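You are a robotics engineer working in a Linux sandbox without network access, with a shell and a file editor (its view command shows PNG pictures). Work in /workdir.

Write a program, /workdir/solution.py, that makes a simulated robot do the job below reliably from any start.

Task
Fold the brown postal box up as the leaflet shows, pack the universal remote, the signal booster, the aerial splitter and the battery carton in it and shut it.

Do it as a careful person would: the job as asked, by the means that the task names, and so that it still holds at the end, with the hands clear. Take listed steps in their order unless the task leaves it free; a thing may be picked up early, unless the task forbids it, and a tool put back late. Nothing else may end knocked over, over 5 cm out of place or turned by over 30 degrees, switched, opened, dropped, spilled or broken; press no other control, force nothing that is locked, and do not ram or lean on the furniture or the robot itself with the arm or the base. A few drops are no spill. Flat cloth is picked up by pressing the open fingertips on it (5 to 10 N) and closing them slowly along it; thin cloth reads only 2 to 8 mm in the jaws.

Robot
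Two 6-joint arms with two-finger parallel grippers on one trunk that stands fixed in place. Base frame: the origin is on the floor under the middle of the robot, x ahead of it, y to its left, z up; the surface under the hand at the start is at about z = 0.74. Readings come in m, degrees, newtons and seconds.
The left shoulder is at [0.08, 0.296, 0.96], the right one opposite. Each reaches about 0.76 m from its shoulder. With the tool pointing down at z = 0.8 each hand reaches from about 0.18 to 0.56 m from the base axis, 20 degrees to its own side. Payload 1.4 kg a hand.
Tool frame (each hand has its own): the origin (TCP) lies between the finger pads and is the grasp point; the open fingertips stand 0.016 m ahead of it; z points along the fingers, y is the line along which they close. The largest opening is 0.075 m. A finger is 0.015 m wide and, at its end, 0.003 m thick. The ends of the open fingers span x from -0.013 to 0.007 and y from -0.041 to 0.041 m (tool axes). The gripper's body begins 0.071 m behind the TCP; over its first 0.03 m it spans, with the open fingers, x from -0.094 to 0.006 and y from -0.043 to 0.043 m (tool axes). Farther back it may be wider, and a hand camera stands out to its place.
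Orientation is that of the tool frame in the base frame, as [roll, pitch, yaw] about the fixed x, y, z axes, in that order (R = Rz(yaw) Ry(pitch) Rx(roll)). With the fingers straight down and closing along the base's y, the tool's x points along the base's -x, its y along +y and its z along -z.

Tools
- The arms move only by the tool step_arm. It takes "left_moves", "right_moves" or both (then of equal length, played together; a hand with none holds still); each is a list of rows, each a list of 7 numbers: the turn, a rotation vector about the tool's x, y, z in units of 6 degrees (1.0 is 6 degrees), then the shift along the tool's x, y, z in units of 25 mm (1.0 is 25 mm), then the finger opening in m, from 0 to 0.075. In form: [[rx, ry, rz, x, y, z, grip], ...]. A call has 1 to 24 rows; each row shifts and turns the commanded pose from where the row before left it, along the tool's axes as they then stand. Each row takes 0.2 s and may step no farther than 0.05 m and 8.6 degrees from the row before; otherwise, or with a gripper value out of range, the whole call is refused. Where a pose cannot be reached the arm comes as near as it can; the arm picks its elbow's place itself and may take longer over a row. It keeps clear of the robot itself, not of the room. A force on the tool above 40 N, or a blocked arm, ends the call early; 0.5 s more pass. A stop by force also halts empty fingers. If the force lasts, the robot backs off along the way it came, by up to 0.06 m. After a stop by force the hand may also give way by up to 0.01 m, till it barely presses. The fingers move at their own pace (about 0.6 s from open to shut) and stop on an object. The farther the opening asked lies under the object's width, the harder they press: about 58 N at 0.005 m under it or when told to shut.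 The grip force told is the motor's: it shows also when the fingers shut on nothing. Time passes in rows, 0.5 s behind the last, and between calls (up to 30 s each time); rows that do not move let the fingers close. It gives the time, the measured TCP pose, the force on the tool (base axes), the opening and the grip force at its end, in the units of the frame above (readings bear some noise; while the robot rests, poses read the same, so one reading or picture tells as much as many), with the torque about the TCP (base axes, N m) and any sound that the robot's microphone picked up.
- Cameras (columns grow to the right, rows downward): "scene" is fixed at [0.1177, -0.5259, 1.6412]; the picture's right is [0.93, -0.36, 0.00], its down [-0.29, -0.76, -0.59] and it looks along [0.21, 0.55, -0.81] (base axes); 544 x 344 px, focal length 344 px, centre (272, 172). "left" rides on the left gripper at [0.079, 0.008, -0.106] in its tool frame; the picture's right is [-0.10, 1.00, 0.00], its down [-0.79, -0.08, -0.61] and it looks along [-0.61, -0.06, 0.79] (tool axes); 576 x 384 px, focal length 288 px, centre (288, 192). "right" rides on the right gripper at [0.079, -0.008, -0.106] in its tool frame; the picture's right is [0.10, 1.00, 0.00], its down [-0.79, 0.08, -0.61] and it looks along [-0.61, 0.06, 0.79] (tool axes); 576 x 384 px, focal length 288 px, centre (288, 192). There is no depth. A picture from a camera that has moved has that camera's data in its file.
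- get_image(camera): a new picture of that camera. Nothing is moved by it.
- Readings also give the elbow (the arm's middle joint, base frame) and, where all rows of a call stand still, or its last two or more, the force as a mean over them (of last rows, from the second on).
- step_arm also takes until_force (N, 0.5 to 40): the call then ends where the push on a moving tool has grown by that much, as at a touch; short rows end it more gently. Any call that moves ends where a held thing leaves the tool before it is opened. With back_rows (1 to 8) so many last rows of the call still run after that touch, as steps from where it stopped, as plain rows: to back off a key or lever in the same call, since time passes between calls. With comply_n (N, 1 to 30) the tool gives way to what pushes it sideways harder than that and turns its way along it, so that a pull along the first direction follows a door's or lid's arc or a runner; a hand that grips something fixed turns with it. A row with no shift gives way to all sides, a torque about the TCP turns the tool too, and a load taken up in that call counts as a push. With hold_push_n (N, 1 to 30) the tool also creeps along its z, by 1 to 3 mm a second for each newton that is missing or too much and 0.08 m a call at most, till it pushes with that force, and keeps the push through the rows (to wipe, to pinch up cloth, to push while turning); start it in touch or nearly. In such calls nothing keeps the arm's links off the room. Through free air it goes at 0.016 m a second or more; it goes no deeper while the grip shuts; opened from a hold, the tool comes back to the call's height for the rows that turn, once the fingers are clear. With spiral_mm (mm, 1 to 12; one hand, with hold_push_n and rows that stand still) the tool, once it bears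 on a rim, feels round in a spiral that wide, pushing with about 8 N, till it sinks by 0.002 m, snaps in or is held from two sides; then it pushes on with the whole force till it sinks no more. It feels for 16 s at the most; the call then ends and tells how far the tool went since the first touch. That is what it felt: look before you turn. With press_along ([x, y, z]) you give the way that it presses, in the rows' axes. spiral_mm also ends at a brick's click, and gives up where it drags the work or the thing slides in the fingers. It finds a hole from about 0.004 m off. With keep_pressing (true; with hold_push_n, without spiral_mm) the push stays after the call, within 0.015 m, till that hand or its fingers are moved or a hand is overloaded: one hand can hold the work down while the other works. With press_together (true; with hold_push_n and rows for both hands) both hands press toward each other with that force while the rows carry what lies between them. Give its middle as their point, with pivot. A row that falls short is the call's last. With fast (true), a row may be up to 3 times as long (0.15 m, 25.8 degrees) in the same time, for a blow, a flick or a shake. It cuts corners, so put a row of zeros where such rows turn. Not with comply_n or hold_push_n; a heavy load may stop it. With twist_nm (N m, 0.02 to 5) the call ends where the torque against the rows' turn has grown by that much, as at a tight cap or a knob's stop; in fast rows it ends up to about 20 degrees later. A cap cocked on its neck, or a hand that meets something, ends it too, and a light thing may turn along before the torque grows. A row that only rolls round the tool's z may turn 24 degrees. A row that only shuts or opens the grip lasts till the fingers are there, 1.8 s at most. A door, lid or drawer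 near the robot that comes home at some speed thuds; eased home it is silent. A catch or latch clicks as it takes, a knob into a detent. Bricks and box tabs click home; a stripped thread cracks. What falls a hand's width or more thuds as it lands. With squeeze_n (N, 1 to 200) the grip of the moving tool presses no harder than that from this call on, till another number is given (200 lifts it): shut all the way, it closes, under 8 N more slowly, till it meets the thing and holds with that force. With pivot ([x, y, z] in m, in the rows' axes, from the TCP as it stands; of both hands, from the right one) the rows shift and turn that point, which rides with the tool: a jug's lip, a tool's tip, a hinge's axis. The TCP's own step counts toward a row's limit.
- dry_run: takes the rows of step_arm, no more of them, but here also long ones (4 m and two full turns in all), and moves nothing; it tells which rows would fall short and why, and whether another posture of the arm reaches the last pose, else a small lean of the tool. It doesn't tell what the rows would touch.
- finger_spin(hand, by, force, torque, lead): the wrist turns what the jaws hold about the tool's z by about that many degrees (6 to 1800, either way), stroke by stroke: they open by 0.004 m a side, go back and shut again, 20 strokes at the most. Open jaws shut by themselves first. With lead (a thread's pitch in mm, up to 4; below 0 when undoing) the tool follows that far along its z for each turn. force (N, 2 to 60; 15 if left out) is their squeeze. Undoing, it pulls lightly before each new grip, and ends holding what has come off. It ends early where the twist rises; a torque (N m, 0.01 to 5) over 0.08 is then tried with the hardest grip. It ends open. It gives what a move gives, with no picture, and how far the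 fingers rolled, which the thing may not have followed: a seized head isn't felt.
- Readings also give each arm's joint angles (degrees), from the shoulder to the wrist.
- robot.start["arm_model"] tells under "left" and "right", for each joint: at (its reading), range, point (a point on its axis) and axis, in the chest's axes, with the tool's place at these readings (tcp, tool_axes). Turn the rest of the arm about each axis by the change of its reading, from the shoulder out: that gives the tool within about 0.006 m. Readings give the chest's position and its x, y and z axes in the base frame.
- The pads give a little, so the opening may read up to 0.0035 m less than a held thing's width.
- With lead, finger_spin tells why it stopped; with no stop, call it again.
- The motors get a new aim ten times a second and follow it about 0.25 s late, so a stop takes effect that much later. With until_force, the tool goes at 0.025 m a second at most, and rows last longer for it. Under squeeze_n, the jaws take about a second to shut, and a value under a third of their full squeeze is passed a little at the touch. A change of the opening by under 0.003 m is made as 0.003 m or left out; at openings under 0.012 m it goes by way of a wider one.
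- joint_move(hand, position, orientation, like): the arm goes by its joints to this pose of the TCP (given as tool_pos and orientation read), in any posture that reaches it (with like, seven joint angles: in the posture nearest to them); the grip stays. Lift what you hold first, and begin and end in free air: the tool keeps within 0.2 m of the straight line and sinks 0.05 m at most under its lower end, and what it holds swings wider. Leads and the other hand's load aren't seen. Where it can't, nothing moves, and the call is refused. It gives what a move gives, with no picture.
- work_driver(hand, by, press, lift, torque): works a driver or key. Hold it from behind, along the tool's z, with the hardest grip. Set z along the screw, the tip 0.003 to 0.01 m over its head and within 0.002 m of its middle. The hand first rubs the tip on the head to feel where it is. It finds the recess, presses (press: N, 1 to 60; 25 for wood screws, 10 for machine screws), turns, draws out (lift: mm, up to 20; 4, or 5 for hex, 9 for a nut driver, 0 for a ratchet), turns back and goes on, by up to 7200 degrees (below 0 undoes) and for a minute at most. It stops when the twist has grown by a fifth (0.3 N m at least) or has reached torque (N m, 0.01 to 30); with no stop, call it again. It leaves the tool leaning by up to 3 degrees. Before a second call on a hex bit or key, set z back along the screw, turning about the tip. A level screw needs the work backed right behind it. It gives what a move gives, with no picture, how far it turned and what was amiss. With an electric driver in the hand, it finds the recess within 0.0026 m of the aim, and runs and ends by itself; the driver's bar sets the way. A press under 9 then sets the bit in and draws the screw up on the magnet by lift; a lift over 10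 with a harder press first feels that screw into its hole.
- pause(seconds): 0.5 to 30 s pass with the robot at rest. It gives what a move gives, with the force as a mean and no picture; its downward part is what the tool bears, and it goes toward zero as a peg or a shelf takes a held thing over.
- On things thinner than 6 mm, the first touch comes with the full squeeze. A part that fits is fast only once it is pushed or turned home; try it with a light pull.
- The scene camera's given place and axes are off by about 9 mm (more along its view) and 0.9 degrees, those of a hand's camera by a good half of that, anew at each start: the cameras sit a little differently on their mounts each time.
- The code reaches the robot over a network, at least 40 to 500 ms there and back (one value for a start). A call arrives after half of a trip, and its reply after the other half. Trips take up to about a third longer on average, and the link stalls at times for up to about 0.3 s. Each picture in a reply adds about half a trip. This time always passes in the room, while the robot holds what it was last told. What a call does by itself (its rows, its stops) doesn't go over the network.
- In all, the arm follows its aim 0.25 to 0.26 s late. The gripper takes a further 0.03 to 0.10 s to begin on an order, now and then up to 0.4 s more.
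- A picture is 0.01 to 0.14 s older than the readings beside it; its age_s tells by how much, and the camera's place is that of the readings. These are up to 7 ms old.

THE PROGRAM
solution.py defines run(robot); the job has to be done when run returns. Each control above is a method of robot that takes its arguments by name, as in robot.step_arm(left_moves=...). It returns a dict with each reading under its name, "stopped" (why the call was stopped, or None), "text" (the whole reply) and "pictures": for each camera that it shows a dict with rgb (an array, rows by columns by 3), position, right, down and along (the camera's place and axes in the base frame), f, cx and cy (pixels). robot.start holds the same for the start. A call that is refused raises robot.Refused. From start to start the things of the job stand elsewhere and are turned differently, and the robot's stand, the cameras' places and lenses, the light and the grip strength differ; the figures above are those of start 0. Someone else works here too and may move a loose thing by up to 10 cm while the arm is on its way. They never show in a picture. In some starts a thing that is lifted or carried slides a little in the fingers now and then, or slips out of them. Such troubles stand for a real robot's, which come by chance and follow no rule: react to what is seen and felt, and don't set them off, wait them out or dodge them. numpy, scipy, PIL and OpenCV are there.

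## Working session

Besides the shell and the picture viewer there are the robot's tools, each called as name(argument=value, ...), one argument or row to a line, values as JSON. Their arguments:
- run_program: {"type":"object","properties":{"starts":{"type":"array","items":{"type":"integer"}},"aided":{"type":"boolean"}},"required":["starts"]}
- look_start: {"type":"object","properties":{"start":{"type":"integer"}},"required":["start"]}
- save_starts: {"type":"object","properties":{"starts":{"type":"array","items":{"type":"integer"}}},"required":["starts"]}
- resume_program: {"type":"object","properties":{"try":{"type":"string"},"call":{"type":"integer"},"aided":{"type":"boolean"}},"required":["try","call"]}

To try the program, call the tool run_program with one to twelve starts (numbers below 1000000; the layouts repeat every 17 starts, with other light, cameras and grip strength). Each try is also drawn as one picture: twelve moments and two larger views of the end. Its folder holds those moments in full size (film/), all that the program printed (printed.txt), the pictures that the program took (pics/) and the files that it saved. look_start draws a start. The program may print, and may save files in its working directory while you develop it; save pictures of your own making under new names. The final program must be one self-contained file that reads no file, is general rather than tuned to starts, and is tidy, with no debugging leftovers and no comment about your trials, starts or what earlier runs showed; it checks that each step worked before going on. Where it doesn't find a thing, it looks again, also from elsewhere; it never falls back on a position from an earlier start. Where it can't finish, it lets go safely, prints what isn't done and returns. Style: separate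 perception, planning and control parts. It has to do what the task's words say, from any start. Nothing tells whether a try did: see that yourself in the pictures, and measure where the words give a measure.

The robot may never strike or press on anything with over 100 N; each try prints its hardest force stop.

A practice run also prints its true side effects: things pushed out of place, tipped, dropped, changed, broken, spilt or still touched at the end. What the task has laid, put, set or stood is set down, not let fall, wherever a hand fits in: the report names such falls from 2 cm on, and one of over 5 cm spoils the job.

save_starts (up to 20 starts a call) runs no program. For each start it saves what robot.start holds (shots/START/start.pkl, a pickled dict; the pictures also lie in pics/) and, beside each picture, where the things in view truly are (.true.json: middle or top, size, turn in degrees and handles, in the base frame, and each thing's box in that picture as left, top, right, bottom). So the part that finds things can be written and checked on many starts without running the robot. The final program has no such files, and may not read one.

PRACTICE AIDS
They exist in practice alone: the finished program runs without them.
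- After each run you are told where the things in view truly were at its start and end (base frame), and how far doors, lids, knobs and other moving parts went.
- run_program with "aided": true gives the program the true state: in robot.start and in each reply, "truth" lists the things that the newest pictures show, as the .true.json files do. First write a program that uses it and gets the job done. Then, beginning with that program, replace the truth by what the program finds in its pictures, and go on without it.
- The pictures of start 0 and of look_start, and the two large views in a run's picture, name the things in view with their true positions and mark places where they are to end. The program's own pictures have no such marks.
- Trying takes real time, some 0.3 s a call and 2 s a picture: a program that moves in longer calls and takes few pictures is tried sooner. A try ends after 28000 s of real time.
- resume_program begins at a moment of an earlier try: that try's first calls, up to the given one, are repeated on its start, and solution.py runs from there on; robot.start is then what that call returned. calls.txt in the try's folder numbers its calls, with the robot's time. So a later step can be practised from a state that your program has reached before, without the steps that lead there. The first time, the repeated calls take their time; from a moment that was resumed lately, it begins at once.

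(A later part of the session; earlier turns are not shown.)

run_program(
  starts=[1,2,3,4,5,7,9,10],
  aided=true,
)

```text
start 1: the program ran to its end; ended at 691 s after 416 calls; force stops 0; side effects: none; picture: runs/048_start1/film.png
truly, at the start (base frame, m): brown postal box middle [0.376, 0.072, 0.741], turned 159.0 degrees; universal remote middle [0.28, 0.308, 0.749], turned 118.0 degrees; brown postal box inside top [0.375, 0.07, 0.743], turned 159.0 degrees; signal booster middle [0.454, -0.416, 0.751], turned 97.0 degrees; aerial splitter middle [0.278, -0.353, 0.748], turned 133.0 degrees; battery carton middle [0.478, 0.362, 0.748], turned -97.0 degrees; brown postal box lid middle [0.301, -0.121, 0.741], turned to 0.0 degrees (shut 90.0, open 0.0); brown postal box lid flap middle [0.266, -0.211, 0.741], turned to 0.0 degrees (shut 90.0, open 0.0); brown postal box left lid wing middle [0.408, -0.166, 0.741], turned to 0.0 degrees (shut 90.0, open 0.0); brown postal box back wall middle [0.337, -0.027, 0.741], turned to -0.0 degrees (shut 90.0, open 0.0); brown postal box right lid wing middle [0.192, -0.082, 0.741], turned to 0.0 degrees (shut 90.0, open 0.0); brown postal box left back ear middle [0.455, -0.072, 0.741], turned to 0.0 degrees (shut 90.0, open 0.0); brown postal box right back ear middle [0.22, 0.019, 0.741], turned to 0.0 degrees (shut 90.0, open 0.0); brown postal box right side middle [0.258, 0.118, 0.741], turned to 0.0 degrees (shut 90.0, open 0.0); brown postal box right front ear middle [0.297, 0.218, 0.741], turned to -0.0 degrees (shut 90.0, open 0.0); brown postal box left side middle [0.493, 0.026, 0.741], turned to 0.0 degrees (shut 90.0, open 0.0)
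truly, at the end (base frame, m): brown postal box middle [0.397, 0.05, 0.741], turned -177.0 degrees; universal remote middle [0.388, 0.081, 0.752], turned 93.0 degrees; brown postal box inside top [0.397, 0.048, 0.743], turned -177.0 degrees; signal booster middle [0.448, 0.021, 0.754], turned 94.0 degrees; aerial splitter middle [0.335, 0.019, 0.751], turned 94.0 degrees; battery carton middle [0.38, 0.023, 0.751], turned -177.0 degrees; brown postal box wall top middle [0.393, 0.129, 0.79], turned to 90.8 degrees (shut 90.0, open 0.0); brown postal box front wall middle [0.392, 0.132, 0.766], turned to 89.4 degrees (shut 90.0, open 0.0); brown postal box lid flap middle [0.393, 0.12, 0.766], turned to 86.2 degrees (shut 90.0, open 0.0); brown postal box right side middle [0.295, 0.045, 0.766], turned to 89.5 degrees (shut 90.0, open 0.0); brown postal box right lid wing middle [0.301, 0.041, 0.769], turned to 91.6 degrees (shut 90.0, open 0.0); brown postal box back wall middle [0.401, -0.032, 0.766], turned to 88.0 degrees (shut 90.0, open 0.0); brown postal box lid middle [0.397, 0.043, 0.788], turned to 93.6 degrees (shut 90.0, open 0.0); brown postal box left side middle [0.498, 0.056, 0.766], turned to 89.8 degrees (shut 90.0, open 0.0)
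truly, parts that move: brown postal box lid turns from 90 (shut) to 0 (open) degrees: 0 at the start, -0.1 to 93.6 on the way, 93.6 at the end; brown postal box lid flap turns from 90 (shut) to 0 (open) degrees: 0 at the start, 0 to 124.5 on the way, 86.2 at the end; brown postal box left lid wing turns from 90 (shut) to 0 (open) degrees: 0 at the start, 0 to 172 on the way, 95.6 at the end; brown postal box back wall turns from 90 (shut) to 0 (open) degrees: -0 at the start, -0.1 to 90.5 on the way, 88 at the end; brown postal box right lid wing turns from 90 (shut) to 0 (open) degrees: 0 at the start, 0 to 169.9 on the way, 91.6 at the end; brown postal box left back ear turns from 90 (shut) to 0 (open) degrees: 0 at the start, -71.2 to 170.1 on the way, 90.9 at the end; brown postal box right back ear turns from 90 (shut) to 0 (open) degrees: 0 at the start, -64.8 to 161.9 on the way, 89.4 at the end; brown postal box right side turns from 90 (shut) to 0 (open) degrees: 0 at the start, 0 to 156.7 on the way, 89.5 at the end
OK 13 ['[341] packing the signal booster: the signal booster is not seen to lie in the box'] flap=86 fear+=90 inner=88 rim=91 wing-=96 front=89 lid=94 side+=90 wing+=92 bear-=91 back=88 bear+=89 side-=90 fear-=90

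start 2: the program ran to its end; ended at 825 s after 477 calls; force stops 0; side effects: none; picture: runs/048_start2/film.png
truly, at the start (base frame, m): brown postal box middle [0.494, -0.02, 0.741], turned 163.0 degrees; universal remote middle [0.619, 0.35, 0.749], turned 53.0 degrees; brown postal box inside top [0.493, -0.021, 0.743], turned 163.0 degrees; signal booster middle [0.547, -0.428, 0.751], turned -12.0 degrees; aerial splitter middle [0.775, -0.311, 0.748], turned -102.0 degrees; battery carton middle [0.389, 0.297, 0.748], turned 36.0 degrees; brown postal box right front ear middle [0.403, 0.119, 0.741], turned to -0.0 degrees (shut 90.0, open 0.0); brown postal box right side middle [0.373, 0.016, 0.741], turned to 0.0 degrees (shut 90.0, open 0.0); brown postal box wall top middle [0.532, 0.109, 0.741], turned to -0.0 degrees (shut 90.0, open 0.0); brown postal box inner wall middle [0.54, 0.135, 0.741], turned to -0.0 degrees (shut 90.0, open 0.0); brown postal box right lid wing middle [0.323, -0.188, 0.741], turned to 0.0 degrees (shut 90.0, open 0.0); brown postal box front wall middle [0.524, 0.082, 0.741], turned to -0.0 degrees (shut 90.0, open 0.0); brown postal box right back ear middle [0.343, -0.085, 0.741], turned to 0.0 degrees (shut 90.0, open 0.0); brown postal box lid middle [0.435, -0.218, 0.741], turned to 0.0 degrees (shut 90.0, open 0.0); brown postal box back wall middle [0.463, -0.122, 0.741], turned to -0.0 degrees (shut 90.0, open 0.0); brown postal box lid flap middle [0.407, -0.311, 0.741], turned to 0.0 degrees (shut 90.0, open 0.0)
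truly, at the end (base frame, m): brown postal box middle [0.417, 0.016, 0.741], turned -178.0 degrees; universal remote middle [0.416, 0.047, 0.752], turned 91.0 degrees; brown postal box wall top middle [0.414, 0.094, 0.79], turned to 90.7 degrees (shut 90.0, open 0.0); brown postal box front wall middle [0.414, 0.098, 0.766], turned to 89.4 degrees (shut 90.0, open 0.0); brown postal box right back ear middle [0.345, -0.065, 0.766], turned to 89.5 degrees (shut 90.0, open 0.0); brown postal box inner wall middle [0.415, 0.09, 0.766], turned to 88.4 degrees (shut 90.0, open 0.0); brown postal box lid flap middle [0.415, 0.086, 0.765], turned to 85.4 degrees (shut 90.0, open 0.0); brown postal box back wall middle [0.42, -0.067, 0.766], turned to 87.6 degrees (shut 90.0, open 0.0); brown postal box right side middle [0.315, 0.012, 0.766], turned to 89.6 degrees (shut 90.0, open 0.0); brown postal box right lid wing middle [0.32, 0.008, 0.769], turned to 90.6 degrees (shut 90.0, open 0.0); brown postal box lid middle [0.417, 0.009, 0.788], turned to 94.3 degrees (shut 90.0, open 0.0); brown postal box left side middle [0.519, 0.019, 0.766], turned to 89.6 degrees (shut 90.0, open 0.0)
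truly, parts that move: brown postal box right front ear turns from 90 (shut) to 0 (open) degrees: -0 at the start, -62.5 to 160.1 on the way, 89.6 at the end; brown postal box right side turns from 90 (shut) to 0 (open) degrees: 0 at the start, 0 to 156 on the way, 89.6 at the end; brown postal box wall top turns from 90 (shut) to 0 (open) degrees: -0 at the start, -0 to 98.1 on the way, 90.7 at the end; brown postal box inner wall turns from 90 (shut) to 0 (open) degrees: -0 at the start, -0 to 109.5 on the way, 88.4 at the end; brown postal box right lid wing turns from 90 (shut) to 0 (open) degrees: 0 at the start, 0 to 165.5 on the way, 90.6 at the end; brown postal box front wall turns from 90 (shut) to 0 (open) degrees: -0 at the start, -0.1 to 90.6 on the way, 89.4 at the end; brown postal box right back ear turns from 90 (shut) to 0 (open) degrees: 0 at the start, -62.5 to 159.3 on the way, 89.5 at the end; brown postal box lid turns from 90 (shut) to 0 (open) degrees: 0 at the start, -0.4 to 94.3 on the way, 94.3 at the end
OK 13 ['[340] packing the signal booster: the signal booster is not seen to lie in the box', '[398] packing the aerial splitter: cannot take hold of the aerial splitter'] flap=85 wing+=91 lid=94 fear+=90 bear+=90 back=88 wing-=96 inner=88 side+=90 rim=91 front=89 bear-=90 side-=90 fear-=90

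start 3: the program ran to its end; ended at 971 s after 539 calls; force stops 0; side effects: none; picture: runs/048_start3/film.png
truly, at the start (base frame, m): brown postal box middle [0.416, -0.015, 0.741], turned 144.0 degrees; universal remote middle [0.456, 0.324, 0.749], turned 77.0 degrees; brown postal box inside top [0.415, -0.016, 0.743], turned 144.0 degrees; signal booster middle [0.535, -0.367, 0.751], turned -104.0 degrees; aerial splitter middle [0.405, -0.43, 0.748], turned 140.0 degrees; battery carton middle [0.327, 0.412, 0.748], turned -145.0 degrees; brown postal box right side middle [0.313, 0.059, 0.741], turned to 0.0 degrees (shut 90.0, open 0.0); brown postal box right front ear middle [0.377, 0.146, 0.741], turned to -0.0 degrees (shut 90.0, open 0.0); brown postal box lid middle [0.294, -0.182, 0.741], turned to -0.0 degrees (shut 90.0, open 0.0); brown postal box right back ear middle [0.251, -0.026, 0.741], turned to 0.0 degrees (shut 90.0, open 0.0); brown postal box back wall middle [0.353, -0.101, 0.741], turned to -0.0 degrees (shut 90.0, open 0.0); brown postal box front wall middle [0.478, 0.071, 0.741], turned to -0.0 degrees (shut 90.0, open 0.0); brown postal box right lid wing middle [0.198, -0.117, 0.741], turned to 0.0 degrees (shut 90.0, open 0.0); brown postal box wall top middle [0.494, 0.094, 0.741], turned to -0.0 degrees (shut 90.0, open 0.0); brown postal box lid flap middle [0.237, -0.26, 0.741], turned to 0.0 degrees (shut 90.0, open 0.0); brown postal box left lid wing middle [0.385, -0.253, 0.741], turned to 0.0 degrees (shut 90.0, open 0.0)
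truly, at the end (base frame, m): brown postal box middle [0.402, 0.024, 0.741], turned 178.0 degrees; universal remote middle [0.387, 0.03, 0.752], turned 88.0 degrees; brown postal box inside top [0.402, 0.022, 0.743], turned 178.0 degrees; signal booster middle [0.436, -0.017, 0.754], turned -91.0 degrees; aerial splitter middle [0.336, -0.014, 0.751], turned 88.0 degrees; battery carton middle [0.377, -0.018, 0.751], turned 178.0 degrees; brown postal box lid flap middle [0.393, -0.269, 0.78], turned to 52.7 degrees (shut 90.0, open 0.0); brown postal box right lid wing middle [0.299, -0.18, 0.773], turned to 92.3 degrees (shut 90.0, open 0.0); brown postal box lid middle [0.395, -0.183, 0.754], turned to 3.8 degrees (shut 90.0, open 0.0); brown postal box left lid wing middle [0.49, -0.187, 0.772], turned to 97.2 degrees (shut 90.0, open 0.0); brown postal box wall top middle [0.404, 0.102, 0.791], turned to 89.9 degrees (shut 90.0, open 0.0); brown postal box front wall middle [0.405, 0.106, 0.766], turned to 89.4 degrees (shut 90.0, open 0.0); brown postal box inner wall middle [0.404, 0.099, 0.766], turned to 89.2 degrees (shut 90.0, open 0.0); brown postal box right back ear middle [0.325, -0.053, 0.766], turned to 87.4 degrees (shut 90.0, open 0.0); brown postal box back wall middle [0.399, -0.082, 0.743], turned to 3.2 degrees (shut 90.0, open 0.0); brown postal box right side middle [0.3, 0.027, 0.766], turned to 89.3 degrees (shut 90.0, open 0.0)
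truly, parts that move: brown postal box right side turns from 90 (shut) to 0 (open) degrees: 0 at the start, 0 to 157.5 on the way, 89.3 at the end; brown postal box right front ear turns from 90 (shut) to 0 (open) degrees: -0 at the start, -67.2 to 163.5 on the way, 89.6 at the end; brown postal box lid turns from 90 (shut) to 0 (open) degrees: -0 at the start, -0.1 to 24.4 on the way, 3.8 at the end; brown postal box right back ear turns from 90 (shut) to 0 (open) degrees: 0 at the start, -67.2 to 161 on the way, 87.4 at the end; brown postal box back wall turns from 90 (shut) to 0 (open) degrees: -0 at the start, -0 to 3.2 on the way, 3.2 at the end; brown postal box front wall turns from 90 (shut) to 0 (open) degrees: -0 at the start, -0.1 to 90.5 on the way, 89.4 at the end; brown postal box right lid wing turns from 90 (shut) to 0 (open) degrees: 0 at the start, 0 to 167.8 on the way, 92.3 at the end; brown postal box wall top turns from 90 (shut) to 0 (open) degrees: -0 at the start, -0 to 97.9 on the way, 89.9 at the end
FAILED 13 ['[55] raising the far side: the box is not where, or not as, it was last seen', '[230] folding and locking the front wall: the tabs of the front wall have not clicked', '[402] packing the signal booster: the signal booster is not seen to lie in the box', '[486] shutting the lid: the box is not where, or not as, it was last seen', '[505] shutting the lid: the box is not where, or not as, it was last seen', '[521] shutting the lid: the box is not where, or not as, it was last seen', '[533] shutting the lid: the box is not where, or not as, it was last seen']

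start 4: the program ran to its end; ended at 933 s after 583 calls; force stops 1, the hardest at 40 N; side effects: none; picture: runs/048_start4/film.png
truly, at the start (base frame, m): brown postal box middle [0.48, 0.056, 0.741], turned 172.0 degrees; universal remote middle [0.419, 0.32, 0.749], turned 147.0 degrees; brown postal box inside top [0.48, 0.054, 0.743], turned 172.0 degrees; signal booster middle [0.597, -0.412, 0.751], turned 109.0 degrees; aerial splitter middle [0.45, -0.407, 0.748], turned 167.0 degrees; battery carton middle [0.384, 0.442, 0.748], turned -27.0 degrees; brown postal box right lid wing middle [0.336, -0.136, 0.741], turned to 0.0 degrees (shut 90.0, open 0.0); brown postal box right back ear middle [0.34, -0.031, 0.741], turned to 0.0 degrees (shut 90.0, open 0.0); brown postal box lid middle [0.451, -0.149, 0.741], turned to 0.0 degrees (shut 90.0, open 0.0); brown postal box back wall middle [0.465, -0.049, 0.741], turned to -0.0 degrees (shut 90.0, open 0.0); brown postal box lid flap middle [0.437, -0.245, 0.741], turned to 0.0 degrees (shut 90.0, open 0.0); brown postal box right side middle [0.355, 0.073, 0.741], turned to 0.0 degrees (shut 90.0, open 0.0); brown postal box left lid wing middle [0.565, -0.169, 0.741], turned to 0.0 degrees (shut 90.0, open 0.0); brown postal box left back ear middle [0.59, -0.067, 0.741], turned to 0.0 degrees (shut 90.0, open 0.0); brown postal box right front ear middle [0.37, 0.18, 0.741], turned to -0.0 degrees (shut 90.0, open 0.0); brown postal box left side middle [0.605, 0.038, 0.741], turned to 0.0 degrees (shut 90.0, open 0.0)
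truly, at the end (base frame, m): brown postal box middle [0.401, -0.007, 0.742], turned -176.0 degrees; universal remote middle [0.431, 0.323, 0.749], turned 91.0 degrees; brown postal box inside top [0.401, -0.009, 0.743], turned -176.0 degrees; signal booster middle [0.597, -0.412, 0.751], turned 109.0 degrees; aerial splitter middle [0.45, -0.407, 0.748], turned 167.0 degrees; battery carton middle [0.384, 0.442, 0.748], turned -27.0 degrees; brown postal box right lid wing middle [0.301, -0.225, 0.742], turned to 0.0 degrees (shut 90.0, open 0.0); brown postal box lid flap middle [0.423, -0.31, 0.742], turned to 0.0 degrees (shut 90.0, open 0.0); brown postal box lid middle [0.416, -0.214, 0.742], turned to -0.0 degrees (shut 90.0, open 0.0); brown postal box wall top middle [0.392, 0.112, 0.776], turned to 52.6 degrees (shut 90.0, open 0.0); brown postal box inner wall middle [0.394, 0.09, 0.789], turned to 65.2 degrees (shut 90.0, open 0.0); brown postal box right back ear middle [0.332, -0.093, 0.768], turned to 85.3 degrees (shut 90.0, open 0.0); brown postal box front wall middle [0.394, 0.094, 0.757], turned to 38.8 degrees (shut 90.0, open 0.0); brown postal box back wall middle [0.409, -0.113, 0.742], turned to 0.0 degrees (shut 90.0, open 0.0); brown postal box left lid wing middle [0.532, -0.208, 0.742], turned to 0.0 degrees (shut 90.0, open 0.0); brown postal box left front ear middle [0.469, 0.079, 0.768], turned to 84.4 degrees (shut 90.0, open 0.0)
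truly, parts that move: brown postal box right lid wing turns from 90 (shut) to 0 (open) degrees: 0 at the start, 0 to 0 on the way, 0 at the end; brown postal box right back ear turns from 90 (shut) to 0 (open) degrees: 0 at the start, -55.8 to 156.7 on the way, 85.3 at the end; brown postal box lid turns from 90 (shut) to 0 (open) degrees: 0 at the start, -0.3 to 0 on the way, -0 at the end; brown postal box back wall turns from 90 (shut) to 0 (open) degrees: -0 at the start, -0 to 1 on the way, 0 at the end; brown postal box lid flap turns from 90 (shut) to 0 (open) degrees: 0 at the start, 0 to 0.1 on the way, 0 at the end; brown postal box right side turns from 90 (shut) to 0 (open) degrees: 0 at the start, 0 to 154 on the way, 86.7 at the end; brown postal box left lid wing turns from 90 (shut) to 0 (open) degrees: 0 at the start, -1.1 to 0.1 on the way, 0 at the end; brown postal box left back ear turns from 90 (shut) to 0 (open) degrees: 0 at the start, -35.8 to 164.5 on the way, 87.7 at the end
FAILED 5 ['[108] raising the far side: cannot take hold of the universal remote', '[210] raising the far side: stopped in row 1 (left hand): the force on the tool passed its limit at 40 N (the readin', '[301] raising the near side: the side+ does not stay up', '[309] raising the near side: a pose is out of reach', '[464] folding and locking the front wall: the tabs of the front wall have not clicked', '[495] folding and locking the front wall: the inner wall does not fold down', '[544] folding and locking the front wall: the tabs of the front wall have not clicked', '[575] folding and locking the front wall: the inner wall does not fold down', '[576] freeing the hands: a pose is out of reach']

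start 5: the program ran to its end; ended at 767 s after 449 calls; force stops 1, the hardest at 40 N; side effects: none; picture: runs/048_start5/film.png
truly, at the start (base frame, m): brown postal box middle [0.462, 0.125, 0.741], turned 144.0 degrees; universal remote middle [0.465, 0.396, 0.749], turned -81.0 degrees; brown postal box inside top [0.461, 0.124, 0.743], turned 144.0 degrees; signal booster middle [0.347, -0.259, 0.751], turned 83.0 degrees; aerial splitter middle [0.572, -0.388, 0.748], turned -14.0 degrees; battery carton middle [0.631, 0.327, 0.748], turned -41.0 degrees; brown postal box lid flap middle [0.282, -0.119, 0.741], turned to 0.0 degrees (shut 90.0, open 0.0); brown postal box lid middle [0.339, -0.041, 0.741], turned to -0.0 degrees (shut 90.0, open 0.0); brown postal box left lid wing middle [0.431, -0.113, 0.741], turned to 0.0 degrees (shut 90.0, open 0.0); brown postal box right lid wing middle [0.244, 0.025, 0.741], turned to 0.0 degrees (shut 90.0, open 0.0); brown postal box back wall middle [0.399, 0.04, 0.741], turned to -0.0 degrees (shut 90.0, open 0.0); brown postal box left back ear middle [0.501, -0.034, 0.741], turned to 0.0 degrees (shut 90.0, open 0.0); brown postal box right back ear middle [0.298, 0.115, 0.741], turned to 0.0 degrees (shut 90.0, open 0.0); brown postal box left side middle [0.564, 0.051, 0.741], turned to 0.0 degrees (shut 90.0, open 0.0); brown postal box right front ear middle [0.424, 0.287, 0.741], turned to -0.0 degrees (shut 90.0, open 0.0); brown postal box right side middle [0.36, 0.2, 0.741], turned to 0.0 degrees (shut 90.0, open 0.0)
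truly, at the end (base frame, m): brown postal box middle [0.4, 0.033, 0.741], turned -179.0 degrees; universal remote middle [0.406, 0.064, 0.752], turned -90.0 degrees; brown postal box wall top middle [0.4, 0.112, 0.79], turned to 92.3 degrees (shut 90.0, open 0.0); brown postal box front wall middle [0.4, 0.115, 0.766], turned to 89.4 degrees (shut 90.0, open 0.0); brown postal box inner wall middle [0.4, 0.108, 0.766], turned to 86.8 degrees (shut 90.0, open 0.0); brown postal box lid flap middle [0.4, 0.104, 0.769], turned to 86.6 degrees (shut 90.0, open 0.0); brown postal box back wall middle [0.401, -0.049, 0.766], turned to 87.5 degrees (shut 90.0, open 0.0); brown postal box right side middle [0.299, 0.032, 0.766], turned to 89.6 degrees (shut 90.0, open 0.0); brown postal box lid middle [0.401, 0.026, 0.79], turned to 93.0 degrees (shut 90.0, open 0.0); brown postal box left side middle [0.502, 0.034, 0.766], turned to 89.5 degrees (shut 90.0, open 0.0)
truly, parts that move: brown postal box lid flap turns from 90 (shut) to 0 (open) degrees: 0 at the start, 0 to 121 on the way, 86.6 at the end; brown postal box lid turns from 90 (shut) to 0 (open) degrees: -0 at the start, -0.1 to 93 on the way, 93 at the end; brown postal box left lid wing turns from 90 (shut) to 0 (open) degrees: 0 at the start, -0.1 to 172 on the way, 95.6 at the end; brown postal box right lid wing turns from 90 (shut) to 0 (open) degrees: 0 at the start, 0 to 166.4 on the way, 90.8 at the end; brown postal box back wall turns from 90 (shut) to 0 (open) degrees: -0 at the start, -0.1 to 90.5 on the way, 87.5 at the end; brown postal box left back ear turns from 90 (shut) to 0 (open) degrees: 0 at the start, -41.3 to 164.7 on the way, 89.4 at the end; brown postal box right back ear turns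 from 90 (shut) to 0 (open) degrees: 0 at the start, -68.2 to 164.6 on the way, 90.1 at the end; brown postal box left side turns from 90 (shut) to 0 (open) degrees: 0 at the start, -0.1 to 151.4 on the way, 89.5 at the end
OK 13 ["[256] folding the lid's far wing: stopped in row 10 (right hand): the force on the tool passed its limit at 40 N (th"] side+=90 fear+=90 flap=87 bear+=90 wing-=96 front=89 rim=92 inner=87 lid=93 back=88 wing+=91 side-=90 bear-=89 fear-=90

start 7: the program ran to its end; ended at 622 s after 380 calls; force stops 0; side effects: none; picture: runs/048_start7/film.png
truly, at the start (base frame, m): brown postal box middle [0.467, -0.047, 0.741], turned -179.0 degrees; universal remote middle [0.653, 0.247, 0.749], turned -47.0 degrees; brown postal box inside top [0.467, -0.048, 0.743], turned -179.0 degrees; signal booster middle [0.535, -0.536, 0.751], turned 4.0 degrees; aerial splitter middle [0.481, -0.442, 0.748], turned 26.0 degrees; battery carton middle [0.398, 0.268, 0.748], turned 91.0 degrees; brown postal box right front ear middle [0.339, 0.059, 0.741], turned to -0.0 degrees (shut 90.0, open 0.0); brown postal box right back ear middle [0.342, -0.154, 0.741], turned to 0.0 degrees (shut 90.0, open 0.0); brown postal box right side middle [0.34, -0.048, 0.741], turned to 0.0 degrees (shut 90.0, open 0.0); brown postal box right lid wing middle [0.354, -0.259, 0.741], turned to 0.0 degrees (shut 90.0, open 0.0); brown postal box front wall middle [0.465, 0.06, 0.741], turned to -0.0 degrees (shut 90.0, open 0.0); brown postal box wall top middle [0.465, 0.087, 0.741], turned to -0.0 degrees (shut 90.0, open 0.0); brown postal box back wall middle [0.468, -0.153, 0.741], turned to -0.0 degrees (shut 90.0, open 0.0); brown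 postal box inner wall middle [0.464, 0.115, 0.741], turned to -0.0 degrees (shut 90.0, open 0.0); brown postal box lid middle [0.47, -0.254, 0.741], turned to 0.0 degrees (shut 90.0, open 0.0); brown postal box lid flap middle [0.471, -0.35, 0.741], turned to 0.0 degrees (shut 90.0, open 0.0)
truly, at the end (base frame, m): brown postal box middle [0.396, -0.001, 0.742], turned -179.0 degrees; universal remote middle [0.653, 0.247, 0.749], turned -47.0 degrees; brown postal box inside top [0.396, -0.003, 0.743], turned -179.0 degrees; signal booster middle [0.535, -0.536, 0.751], turned 4.0 degrees; aerial splitter middle [0.481, -0.442, 0.748], turned 26.0 degrees; battery carton middle [0.404, 0.297, 0.748], turned 179.0 degrees; brown postal box lid flap middle [0.4, -0.305, 0.742], turned to 0.1 degrees (shut 90.0, open 0.0); brown postal box right lid wing middle [0.283, -0.213, 0.742], turned to 0.1 degrees (shut 90.0, open 0.0); brown postal box lid middle [0.399, -0.208, 0.742], turned to -0.0 degrees (shut 90.0, open 0.0); brown postal box wall top middle [0.394, 0.116, 0.779], turned to 31.4 degrees (shut 90.0, open 0.0); brown postal box inner wall middle [0.394, 0.097, 0.796], turned to 69.4 degrees (shut 90.0, open 0.0); brown postal box right back ear middle [0.322, -0.082, 0.767], turned to 85.5 degrees (shut 90.0, open 0.0); brown postal box right front ear middle [0.321, 0.078, 0.767], turned to 86.2 degrees (shut 90.0, open 0.0); brown postal box front wall middle [0.394, 0.098, 0.759], turned to 44.2 degrees (shut 90.0, open 0.0); brown postal box back wall middle [0.397, -0.107, 0.742], turned to 0.0 degrees (shut 90.0, open 0.0); brown postal box left lid wing middle [0.514, -0.21, 0.742], turned to 0.1 degrees (shut 90.0, open 0.0)
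truly, parts that move: brown postal box right front ear turns from 90 (shut) to 0 (open) degrees: -0 at the start, -64.4 to 160.3 on the way, 86.2 at the end; brown postal box right back ear turns from 90 (shut) to 0 (open) degrees: 0 at the start, -64.4 to 159.3 on the way, 85.5 at the end; brown postal box right side turns from 90 (shut) to 0 (open) degrees: 0 at the start, 0 to 156.6 on the way, 87.7 at the end; brown postal box right lid wing turns from 90 (shut) to 0 (open) degrees: 0 at the start, 0 to 0.1 on the way, 0.1 at the end; brown postal box front wall turns from 90 (shut) to 0 (open) degrees: -0 at the start, -0.1 to 90.6 on the way, 44.2 at the end; brown postal box wall top turns from 90 (shut) to 0 (open) degrees: -0 at the start, -0 to 98.1 on the way, 31.4 at the end; brown postal box back wall turns from 90 (shut) to 0 (open) degrees: -0 at the start, -0 to 0.3 on the way, 0 at the end; brown postal box inner wall turns from 90 (shut) to 0 (open) degrees: -0 at the start, -0 to 122.2 on the way, 69.4 at the end
FAILED 5 ['[100] raising the near side: a pose is out of reach', '[244] folding and locking the front wall: the tabs of the front wall have not clicked', '[275] folding and locking the front wall: the inner wall does not fold down', '[323] folding and locking the front wall: the tabs of the front wall have not clicked', '[373] folding and locking the front wall: the tabs of the front wall have not clicked']

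start 9: the program ran to its end; ended at 384 s after 237 calls; force stops 0; side effects: none; picture: runs/048_start9/film.png
truly, at the start (base frame, m): brown postal box middle [0.499, 0.039, 0.741], turned 167.0 degrees; universal remote middle [0.713, 0.33, 0.749], turned 151.0 degrees; brown postal box inside top [0.499, 0.038, 0.743], turned 167.0 degrees; signal booster middle [0.583, -0.364, 0.751], turned 38.0 degrees; aerial splitter middle [0.352, -0.393, 0.748], turned 171.0 degrees; battery carton middle [0.468, 0.328, 0.748], turned -60.0 degrees; brown postal box right lid wing middle [0.337, -0.138, 0.741], turned to 0.0 degrees (shut 90.0, open 0.0); brown postal box right side middle [0.376, 0.069, 0.741], turned to 0.0 degrees (shut 90.0, open 0.0); brown postal box right back ear middle [0.352, -0.034, 0.741], turned to 0.0 degrees (shut 90.0, open 0.0); brown postal box right front ear middle [0.401, 0.173, 0.741], turned to -0.0 degrees (shut 90.0, open 0.0); brown postal box lid middle [0.451, -0.162, 0.741], turned to 0.0 degrees (shut 90.0, open 0.0); brown postal box back wall middle [0.474, -0.064, 0.741], turned to -0.0 degrees (shut 90.0, open 0.0); brown postal box lid flap middle [0.428, -0.256, 0.741], turned to 0.0 degrees (shut 90.0, open 0.0); brown postal box front wall middle [0.524, 0.143, 0.741], turned to -0.0 degrees (shut 90.0, open 0.0); brown postal box wall top middle [0.53, 0.17, 0.741], turned to -0.0 degrees (shut 90.0, open 0.0); brown postal box inner wall middle [0.536, 0.197, 0.741], turned to -0.0 degrees (shut 90.0, open 0.0)
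truly, at the end (base frame, m): brown postal box middle [0.387, 0.032, 0.742], turned 180.0 degrees; universal remote middle [0.713, 0.33, 0.749], turned 151.0 degrees; brown postal box inside top [0.387, 0.031, 0.743], turned 180.0 degrees; signal booster middle [0.583, -0.364, 0.751], turned 38.0 degrees; aerial splitter middle [0.352, -0.393, 0.748], turned 171.0 degrees; battery carton middle [0.468, 0.328, 0.748], turned -60.0 degrees; brown postal box lid flap middle [0.385, -0.271, 0.742], turned to 0.3 degrees (shut 90.0, open 0.0); brown postal box right lid wing middle [0.27, -0.177, 0.742], turned to 0.1 degrees (shut 90.0, open 0.0); brown postal box wall top middle [0.388, 0.144, 0.783], turned to 50.7 degrees (shut 90.0, open 0.0); brown postal box lid middle [0.386, -0.175, 0.741], turned to 0.0 degrees (shut 90.0, open 0.0); brown postal box right front ear middle [0.315, 0.112, 0.767], turned to 87.4 degrees (shut 90.0, open 0.0); brown postal box inner wall middle [0.388, 0.119, 0.792], turned to 64.2 degrees (shut 90.0, open 0.0); brown postal box front wall middle [0.388, 0.129, 0.761], turned to 51.7 degrees (shut 90.0, open 0.0); brown postal box left lid wing middle [0.502, -0.179, 0.742], turned to 0.1 degrees (shut 90.0, open 0.0); brown postal box right back ear middle [0.312, -0.046, 0.767], turned to 87.8 degrees (shut 90.0, open 0.0); brown postal box left front ear middle [0.462, 0.111, 0.768], turned to 88.1 degrees (shut 90.0, open 0.0)
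truly, parts that move: brown postal box right lid wing turns from 90 (shut) to 0 (open) degrees: 0 at the start, 0 to 0.1 on the way, 0.1 at the end; brown postal box right side turns from 90 (shut) to 0 (open) degrees: 0 at the start, 0 to 158.2 on the way, 88.7 at the end; brown postal box right back ear turns from 90 (shut) to 0 (open) degrees: 0 at the start, -69.7 to 163.4 on the way, 87.8 at the end; brown postal box right front ear turns from 90 (shut) to 0 (open) degrees: -0 at the start, -69.7 to 162.5 on the way, 87.4 at the end; brown postal box lid turns from 90 (shut) to 0 (open) degrees: 0 at the start, 0 to 0 on the way, 0 at the end; brown postal box back wall turns from 90 (shut) to 0 (open) degrees: -0 at the start, -0 to -0 on the way, -0 at the end; brown postal box lid flap turns from 90 (shut) to 0 (open) degrees: 0 at the start, 0 to 0.3 on the way, 0.3 at the end; brown postal box front wall turns from 90 (shut) to 0 (open) degrees: -0 at the start, -0.1 to 90.5 on the way, 51.7 at the end
FAILED 5 ['[209] folding and locking the front wall: the tabs of the front wall have not clicked', '[217] folding and locking the front wall: a pose is out of reach', '[224] folding and locking the front wall: a pose is out of reach', '[231] folding and locking the front wall: a pose is out of reach']

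start 10: the program ran to its end; ended at 902 s after 485 calls; force stops 0; side effects: none; picture: runs/048_start10/film.png
truly, at the start (base frame, m): brown postal box middle [0.477, 0.044, 0.741], turned -21.0 degrees; universal remote middle [0.414, 0.371, 0.749], turned 121.0 degrees; brown postal box inside top [0.477, 0.046, 0.743], turned -21.0 degrees; signal booster middle [0.53, -0.235, 0.751], turned -69.0 degrees; aerial splitter middle [0.345, -0.188, 0.748], turned -57.0 degrees; battery carton middle [0.512, 0.483, 0.748], turned -163.0 degrees; brown postal box left back ear middle [0.398, 0.189, 0.741], turned to 0.0 degrees (shut 90.0, open 0.0); brown postal box left front ear middle [0.32, -0.01, 0.741], turned to -0.0 degrees (shut 90.0, open 0.0); brown postal box inner wall middle [0.418, -0.106, 0.741], turned to -0.0 degrees (shut 90.0, open 0.0); brown postal box wall top middle [0.428, -0.081, 0.741], turned to -0.0 degrees (shut 90.0, open 0.0); brown postal box front wall middle [0.438, -0.055, 0.741], turned to -0.0 degrees (shut 90.0, open 0.0); brown postal box left side middle [0.359, 0.09, 0.741], turned to 0.0 degrees (shut 90.0, open 0.0); brown postal box left lid wing middle [0.446, 0.282, 0.741], turned to 0.0 degrees (shut 90.0, open 0.0); brown postal box back wall middle [0.516, 0.143, 0.741], turned to -0.0 degrees (shut 90.0, open 0.0); brown postal box lid middle [0.553, 0.237, 0.741], turned to 0.0 degrees (shut 90.0, open 0.0); brown postal box right front ear middle [0.555, -0.102, 0.741], turned to -0.0 degrees (shut 90.0, open 0.0)
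truly, at the end (base frame, m): brown postal box middle [0.407, -0.037, 0.742], turned -2.0 degrees; universal remote middle [0.377, 0.407, 0.749], turned 89.0 degrees; brown postal box inside top [0.407, -0.036, 0.743], turned -2.0 degrees; signal booster middle [0.526, -0.296, 0.751], turned -91.0 degrees; aerial splitter middle [0.307, -0.307, 0.748], turned -91.0 degrees; battery carton middle [0.512, 0.483, 0.748], turned -163.0 degrees; brown postal box lid flap middle [0.418, 0.266, 0.742], turned to 0.1 degrees (shut 90.0, open 0.0); brown postal box left lid wing middle [0.299, 0.177, 0.744], turned to 8.6 degrees (shut 90.0, open 0.0); brown postal box lid middle [0.415, 0.17, 0.741], turned to 0.0 degrees (shut 90.0, open 0.0); brown postal box left front ear middle [0.332, -0.113, 0.766], turned to 89.6 degrees (shut 90.0, open 0.0); brown postal box wall top middle [0.404, -0.116, 0.791], turned to 90.3 degrees (shut 90.0, open 0.0); brown postal box front wall middle [0.404, -0.119, 0.766], turned to 89.4 degrees (shut 90.0, open 0.0); brown postal box inner wall middle [0.404, -0.112, 0.766], turned to 88.8 degrees (shut 90.0, open 0.0); brown postal box right lid wing middle [0.531, 0.169, 0.742], turned to 0.1 degrees (shut 90.0, open 0.0); brown postal box left back ear middle [0.336, 0.045, 0.766], turned to 86.8 degrees (shut 90.0, open 0.0); brown postal box back wall middle [0.411, 0.069, 0.742], turned to -0.0 degrees (shut 90.0, open 0.0)
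truly, parts that move: brown postal box left back ear turns from 90 (shut) to 0 (open) degrees: 0 at the start, -70 to 160.4 on the way, 86.8 at the end; brown postal box left front ear turns from 90 (shut) to 0 (open) degrees: -0 at the start, -70.1 to 167.4 on the way, 89.6 at the end; brown postal box inner wall turns from 90 (shut) to 0 (open) degrees: -0 at the start, -0 to 109.6 on the way, 88.8 at the end; brown postal box wall top turns from 90 (shut) to 0 (open) degrees: -0 at the start, -0 to 97.9 on the way, 90.3 at the end; brown postal box front wall turns from 90 (shut) to 0 (open) degrees: -0 at the start, -0.1 to 90.5 on the way, 89.4 at the end; brown postal box left side turns from 90 (shut) to 0 (open) degrees: 0 at the start, 0 to 158.3 on the way, 89.5 at the end; brown postal box left lid wing turns from 90 (shut) to 0 (open) degrees: 0 at the start, 0 to 8.8 on the way, 8.6 at the end; brown postal box back wall turns from 90 (shut) to 0 (open) degrees: -0 at the start, -0 to -0 on the way, -0 at the end
FAILED 6 ['[100] raising the far side: the box is not where, or not as, it was last seen', '[154] raising the near side: a pose is out of reach', "[328] folding the lid's near wing: the wing+ does not stay up", "[378] folding the lid's near wing: the wing+ does not stay up", "[428] folding the lid's near wing: the wing+ does not stay up", "[478] folding the lid's near wing: the wing+ does not stay up"]
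```

```bash
cd /workdir && cp -r src backup/src_048; for r in 1 2 5 10 9 7; do echo S$r; grep -E "lock_front" runs/048_start$r/log.txt | head -14 | sed -E 's/.*\[([0-9]+)\] t([0-9]+) [a-z_\/]+ [0-9]+ +[lr] p/\1 /; s/\. / /g; s/\.\]/]/g; s/ +/ /g; s/\[ /[/g; s/ \]/]/g; s/ r p.*(CLICK)?//; s/stopped in.*/ST/' | tr '\n' ';' ; echo; done
```

```text
S1
197 [391 116 50.2] F[-3 1 5] o40.3 ;198 [390.5 112.5 29.8] F[-4 2 5] o34.7 ;199 [391.1 119.4 29.6] F[-1 1 3] o23.2 ;200 [390.4 125.3 30.1] F[5 -3 4] o8.4 ;201 [390.4 125.5 29.7] F[5 -1 6] o8.7 ;202 [390.6 125.9 29.3] F[-3 0 7] o9.0 ;203 [390.8 126.1 28.4] F[-1 -0 9] o9.3 ;204 [392.2 125.8 76.2] F[1 -1 -2] o22.6 ;205 [387.6 122.4 78.1] F[5 -2 -0] o0.0 ;206 [386.7 123 64.1] F[-0 0 25] o0.0 CLICK*2 ;207 [390.6 119.6 79] F[1 -0 -2] o0.0 ;208 [391.5 119.9 112.7] F[0 -0 -1] o0.0 ;
S2
202 [402.2 84.8 53.8] F[-2 1 5] o39.2 ;203 [400.6 79.4 32.6] F[1 0 2] o36.0 ST;204 [400.4 79.2 29] F[-2 1 6] o36.0;205 [400.3 85.9 28.6] F[4 -1 6] o23.0 ;206 [400.3 92.3 29.2] F[3 -1 4] o8.6 ;207 [400.2 92.3 29] F[4 -2 4] o8.6 ;208 [400.1 92.8 27.9] F[3 -1 8] o9.0 ;209 [399.8 92.7 27.2] F[-2 1 7] o9.4 ;210 [400.8 93.3 78.6] F[0 0 -2] o22.0 ;211 [398.4 89.6 79.6] F[5 -2 -2] o0.0 ;212 [397 91 65.6] F[0 0 26] o0.0 CLICK*2 ;213 [402 87.5 80.5] F[1 0 -3] o0.0 ;214 [402.2 87.3 114.3] F[-0 0 -2] o0.0 ;
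S5
213 [383.9 108.4 50.7] F[-3 0 5] o39.0 ;214 [382.8 104.9 29.2] F[-3 1 5] o36.3 ;215 [383.4 112.4 28.3] F[4 -3 5] o23.9 ;216 [382.6 118.4 28.9] F[6 -3 5] o8.4 ;217 [382.5 118.5 28.6] F[4 -2 6] o8.9 ;218 [382.7 118.8 28.2] F[3 -2 9] o9.1 ;219 [382.6 118.6 27.3] F[-3 2 8] o9.3 ;220 [383 117.4 76.9] F[0 0 -3] o22.2 ;221 [380.3 112.7 78.4] F[3 -1 -1] o0.0 ;222 [379.5 113.7 64.5] F[-1 -0 27] o0.0 CLICK*2 ;223 [382 110.7 79.6] F[-0 0 -2] o0.0 ;224 [384.4 110.8 113.6] F[1 -1 -2] o0.0 ;
S10
278 [394.8 -104 49.8] F[-4 -2 5] o39.7 ;279 [393.7 -98.5 26.7] F[-3 -2 5] o35.3 ;280 [393.6 -104.9 25] F[5 2 4] o23.3 ;281 [393.8 -112.1 25.6] F[0 1 1] o8.4 ;282 [393.9 -112.5 25.3] F[1 1 3] o8.8 ;283 [393.6 -112 25.1] F[3 2 5] o9.0 ;284 [393.8 -112.4 24.1] F[2 1 6] o9.2 ;285 [392.5 -112.5 76] F[-1 0 -1] o21.6 ;286 [389.1 -110.2 77.4] F[4 2 -2] o0.0 ;287 [388.5 -108.7 64.1] F[-2 -0 27] o0.0 CLICK*2 ;288 [394.1 -107.4 78.4] F[0 -0 -2] o0.0 ;289 [396.1 -107.1 112] F[1 1 -2] o0.0 ;
S9
190 [378.4 105.1 50.2] F[-3 2 6] o40.5 ;191 [377.3 103.3 29.8] F[-2 2 7] o35.1 ;192 [377.5 109.8 29.4] F[4 -1 6] o23.1 ;193 [377.6 115.4 29.8] F[3 -2 6] o8.7 ;194 [377.6 115.4 29.8] F[3 -1 6] o8.7 ;195 [377.5 115.7 29.5] F[5 -2 10] o8.7 ;196 [377.2 115.5 29] F[-2 2 13] o8.7 ;197 [378.9 115.2 77.8] F[0 0 -2] o22.2 ;198 [376.9 112 78.6] F[3 -2 -2] o0.0 ;199 [373.9 113.1 64.5] F[2 0 29] o0.0 ;200 [381.1 108.3 78.5] F[0 0 -2] o0.0 ;201 [380 107 78.9] F[-3 1 -1] o0.0 ;202 [376 111.4 64.7] F[2 0 28] o0.0 ;203 [380 107.7 78.8] F[1 1 -2] o0.0 ;
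S7
224 [383.3 72.6 51.6] F[-2 0 4] o39.4 ;225 [382.2 67.8 29.7] F[-3 2 7] o35.4 ;226 [381.8 74.8 28.6] F[0 -1 1] o22.4 ST;227 [381.2 74.7 27.2] F[-3 2 -0] o22.4;228 [381.4 82 26.3] F[3 -2 0] o8.3 ;229 [381 81.5 25.9] F[4 -2 3] o8.8 ;230 [381.2 81.6 25.4] F[-2 1 4] o9.0 ;231 [380.9 81.3 25] F[-2 2 7] o9.1 ;232 [378.9 79.7 76.4] F[-0 0 -2] o21.8 ;233 [375.8 77.9 78.1] F[4 -2 -1] o0.0 ;234 [373.8 79.6 64.2] F[-1 1 28] o0.0 ;235 [379.7 75.9 79.5] F[0 0 -2] o0.0 ;236 [377.6 74.5 79.3] F[-3 2 0] o0.0 ;237 [374.8 76.5 64.4] F[0 1 29] o0.0 ;
```

```bash
cd /workdir && W=420 tmp/lg 048_start9 209 218 | cut -c1-420; echo; W=400 tmp/lg 048_start7 97 101; echo;  W=400 tmp/lg 048_start10 152 154; echo; W=400 tmp/lg 048_start4 305 309;  W=400 tmp/lg 048_start4 575 577
```

```text
 [209] t351 fold_front/__exit__ 3 r p[372.8 9.7 98.3] F[1 1 -2] o0.0 
TROUBLE folding and locking the front wall: the tabs of the front wall have not clicked []
 [210] t352 free_hands/withdraw 3 l p[380 113.3 114.6] F[2 -0 -1] o0.0 r p[369.6 7.5 97.9] F[0 0 -2] o0.0 
 [211] t354 free_hands/withdraw 5 l p[383.4 113.4 160.6] F[0 -0 -2] o0.0 r p[371.1 -18.1 137.6] F[1 1 -2] o0.0 
 [212] t355 free_hands/rise 1 l p[383.9 115.3 160.5] F[1 -0 0] o0.0 r p[372.7 -17 154.2] F[1 0 -2] o0.0 
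 [213] t355 stand_by/rise 1 l p[384.2 115.7 160] F[-2 1 0] o0.0 
 [214] t358 stand_by/reach 7 l p[276.7 345.5 198.1] F[3 1 0] o0.0 
 [215] t358 stand_by/rise 1 r p[371.2 -18.2 154.7] F[0 0 -2] o0.0 
 [216] t361 stand_by/reach 9 r p[287.8 -345.4 206.1] F[2 -0 0] o0.0 
 [217] t362 find_box_again/look_around 7 l p[260.2 355.8 257.5] F[-2 -1 -1] o75.0 r p[264 -361.2 260.7] F[-3 1 -2] o75.0 left hand out of reach, approached as far as the arm can: row 4 (row 4: joint 4 at its end (1 is at the shoulder); short by 0.005 m and 2.0 degrees)
TROUBLE folding and locking the front wall: a pose is out of reach [('look_around', 41), ('travel', 130), ('move', 124)]
 [218] t363 free_hands/withdraw 3 l p[258.3 355.2 258.6] F[-2 -1 -1] o75.0 r p[262 -359.8 262.1] F[-2 0 -1] o75.0 

 [97] LOOK l sup 74 ag 3 shift [-0.5 0.7 -0.1] dbox [-0.1 -0.2] be [1.9 2.6] 0.3 | true side-=89 fear-=-38 bear-=-38 | off {'bear-': -16}
 [98] t157 raise_side/__exit__ 5 r p[323.5 -9.5 23.5] F[1 1 -2] o0.0 
 [99] t158 raise_side/__exit__ 3 r p[325.4 -7.4 103.5] F[-0 -1 -1] o0.0 
== [99] t158 1 raising the far side: box(335,50,-90) side-=89 fear-=-38 bear-=-38
 [100] t159 slide_box/rise 1 l p[388.7 83.4 112.7] F[1 -2 -1] o74.6 r p[324.1 -6.9 109] F[0 0 -3] o0.0 left hand out of reach, approached as far as the arm can: row 1 (row 1: the arm would meet the other arm; short by 0.004 m and 1.0 degrees)
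TROUBLE raising the near side: a pose is out of reach [('settle', 16), ('bring_box', 70), ('slide_box', 46), ('rise', 134), ('move', 124)]
 [101] t160 free_hands/withdraw 3 l p[388.7 83.4 112.8] F[1 -0 -0] o74.6 r p[324.3 -6.9 109.5] F[3 0 -2] o0.0 

 [152] t254 raise_side/__exit__ 5 l p[339.9 -9.3 26.1] F[1 -0 -2] o0.0 
 [153] t255 raise_side/__exit__ 3 l p[344.4 -12 104.3] F[1 0 -3] o0.0 
== [153] t255 1 raising the far side: box(340,-48,86) bear-=-18 side-=86 fear-=-21
 [154] t256 slide_box/rise 1 l p[342.8 -11.6 107.6] F[-0 -0 -3] o0.0 r p[404.3 -95.3 112.8] F[2 2 0] o75.0 left hand out of reach, approached as far as the arm can: row 1 (row 1: the arm would meet the other arm; short by 0.005 m and 1.0 degrees)
TROUBLE raising the near side: a pose is out of reach [('settle', 16), ('bring_box', 70), ('slide_box', 46), ('rise', 134), ('move', 124)]

 [305] t458 stand_by/rise 1 l p[310.4 37.5 162.9] F[-4 3 -1] o74.7 
 [306] t461 stand_by/reach 11 l p[289.4 352.9 201.8] F[2 2 1] o74.7 
 [307] t462 stand_by/rise 1 r p[382.7 -75.2 156.9] F[-4 -0 -1] o0.0 
 [308] t464 stand_by/reach 7 r p[304.8 -344.9 199] F[2 -0 -0] o0.0 
 [309] t465 find_box_again/look_around 7 l p[276.9 365.2 259.2] F[-3 -3 -2] o74.7 r p[283 -364 256.8] F[-2 0 -2] o75.0 left hand out of reach, approached as far as the arm can: row 4 (row 4: joint 4 at its end (1 is at the shoulder); short by 0.003 m and 1.0 degrees)
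TROUBLE raising the near side: a pose is out of reach [('look_around', 41), ('travel', 130), ('move', 124)]
 [575] t920 fold_front/lock_front 5 l p[379.6 78.9 62.6] F[0 8 32] o39.9 
TROUBLE folding and locking the front wall: the inner wall does not fold down [('fold_front', 318)]
 [576] t922 free_hands/withdraw 3 l p[384.6 77 71.9] F[2 -0 2] o51.9 r p[376.4 -14.4 14] F[1 -2 23] o0.0 left hand out of reach, approached as far as the arm can: row 1 (row 1: the arm can't take that pose from this posture; short by 0.0 m and 3.0 degrees)
TROUBLE freeing the hands: a pose is out of reach [('withdraw', 138)]
 [577] t923 free_hands/withdraw 3 l p[384.2 76.5 71.8] F[3 0 2] o63.9 r p[376.4 -14.4 14] F[0 -2 23] o0.0 
```

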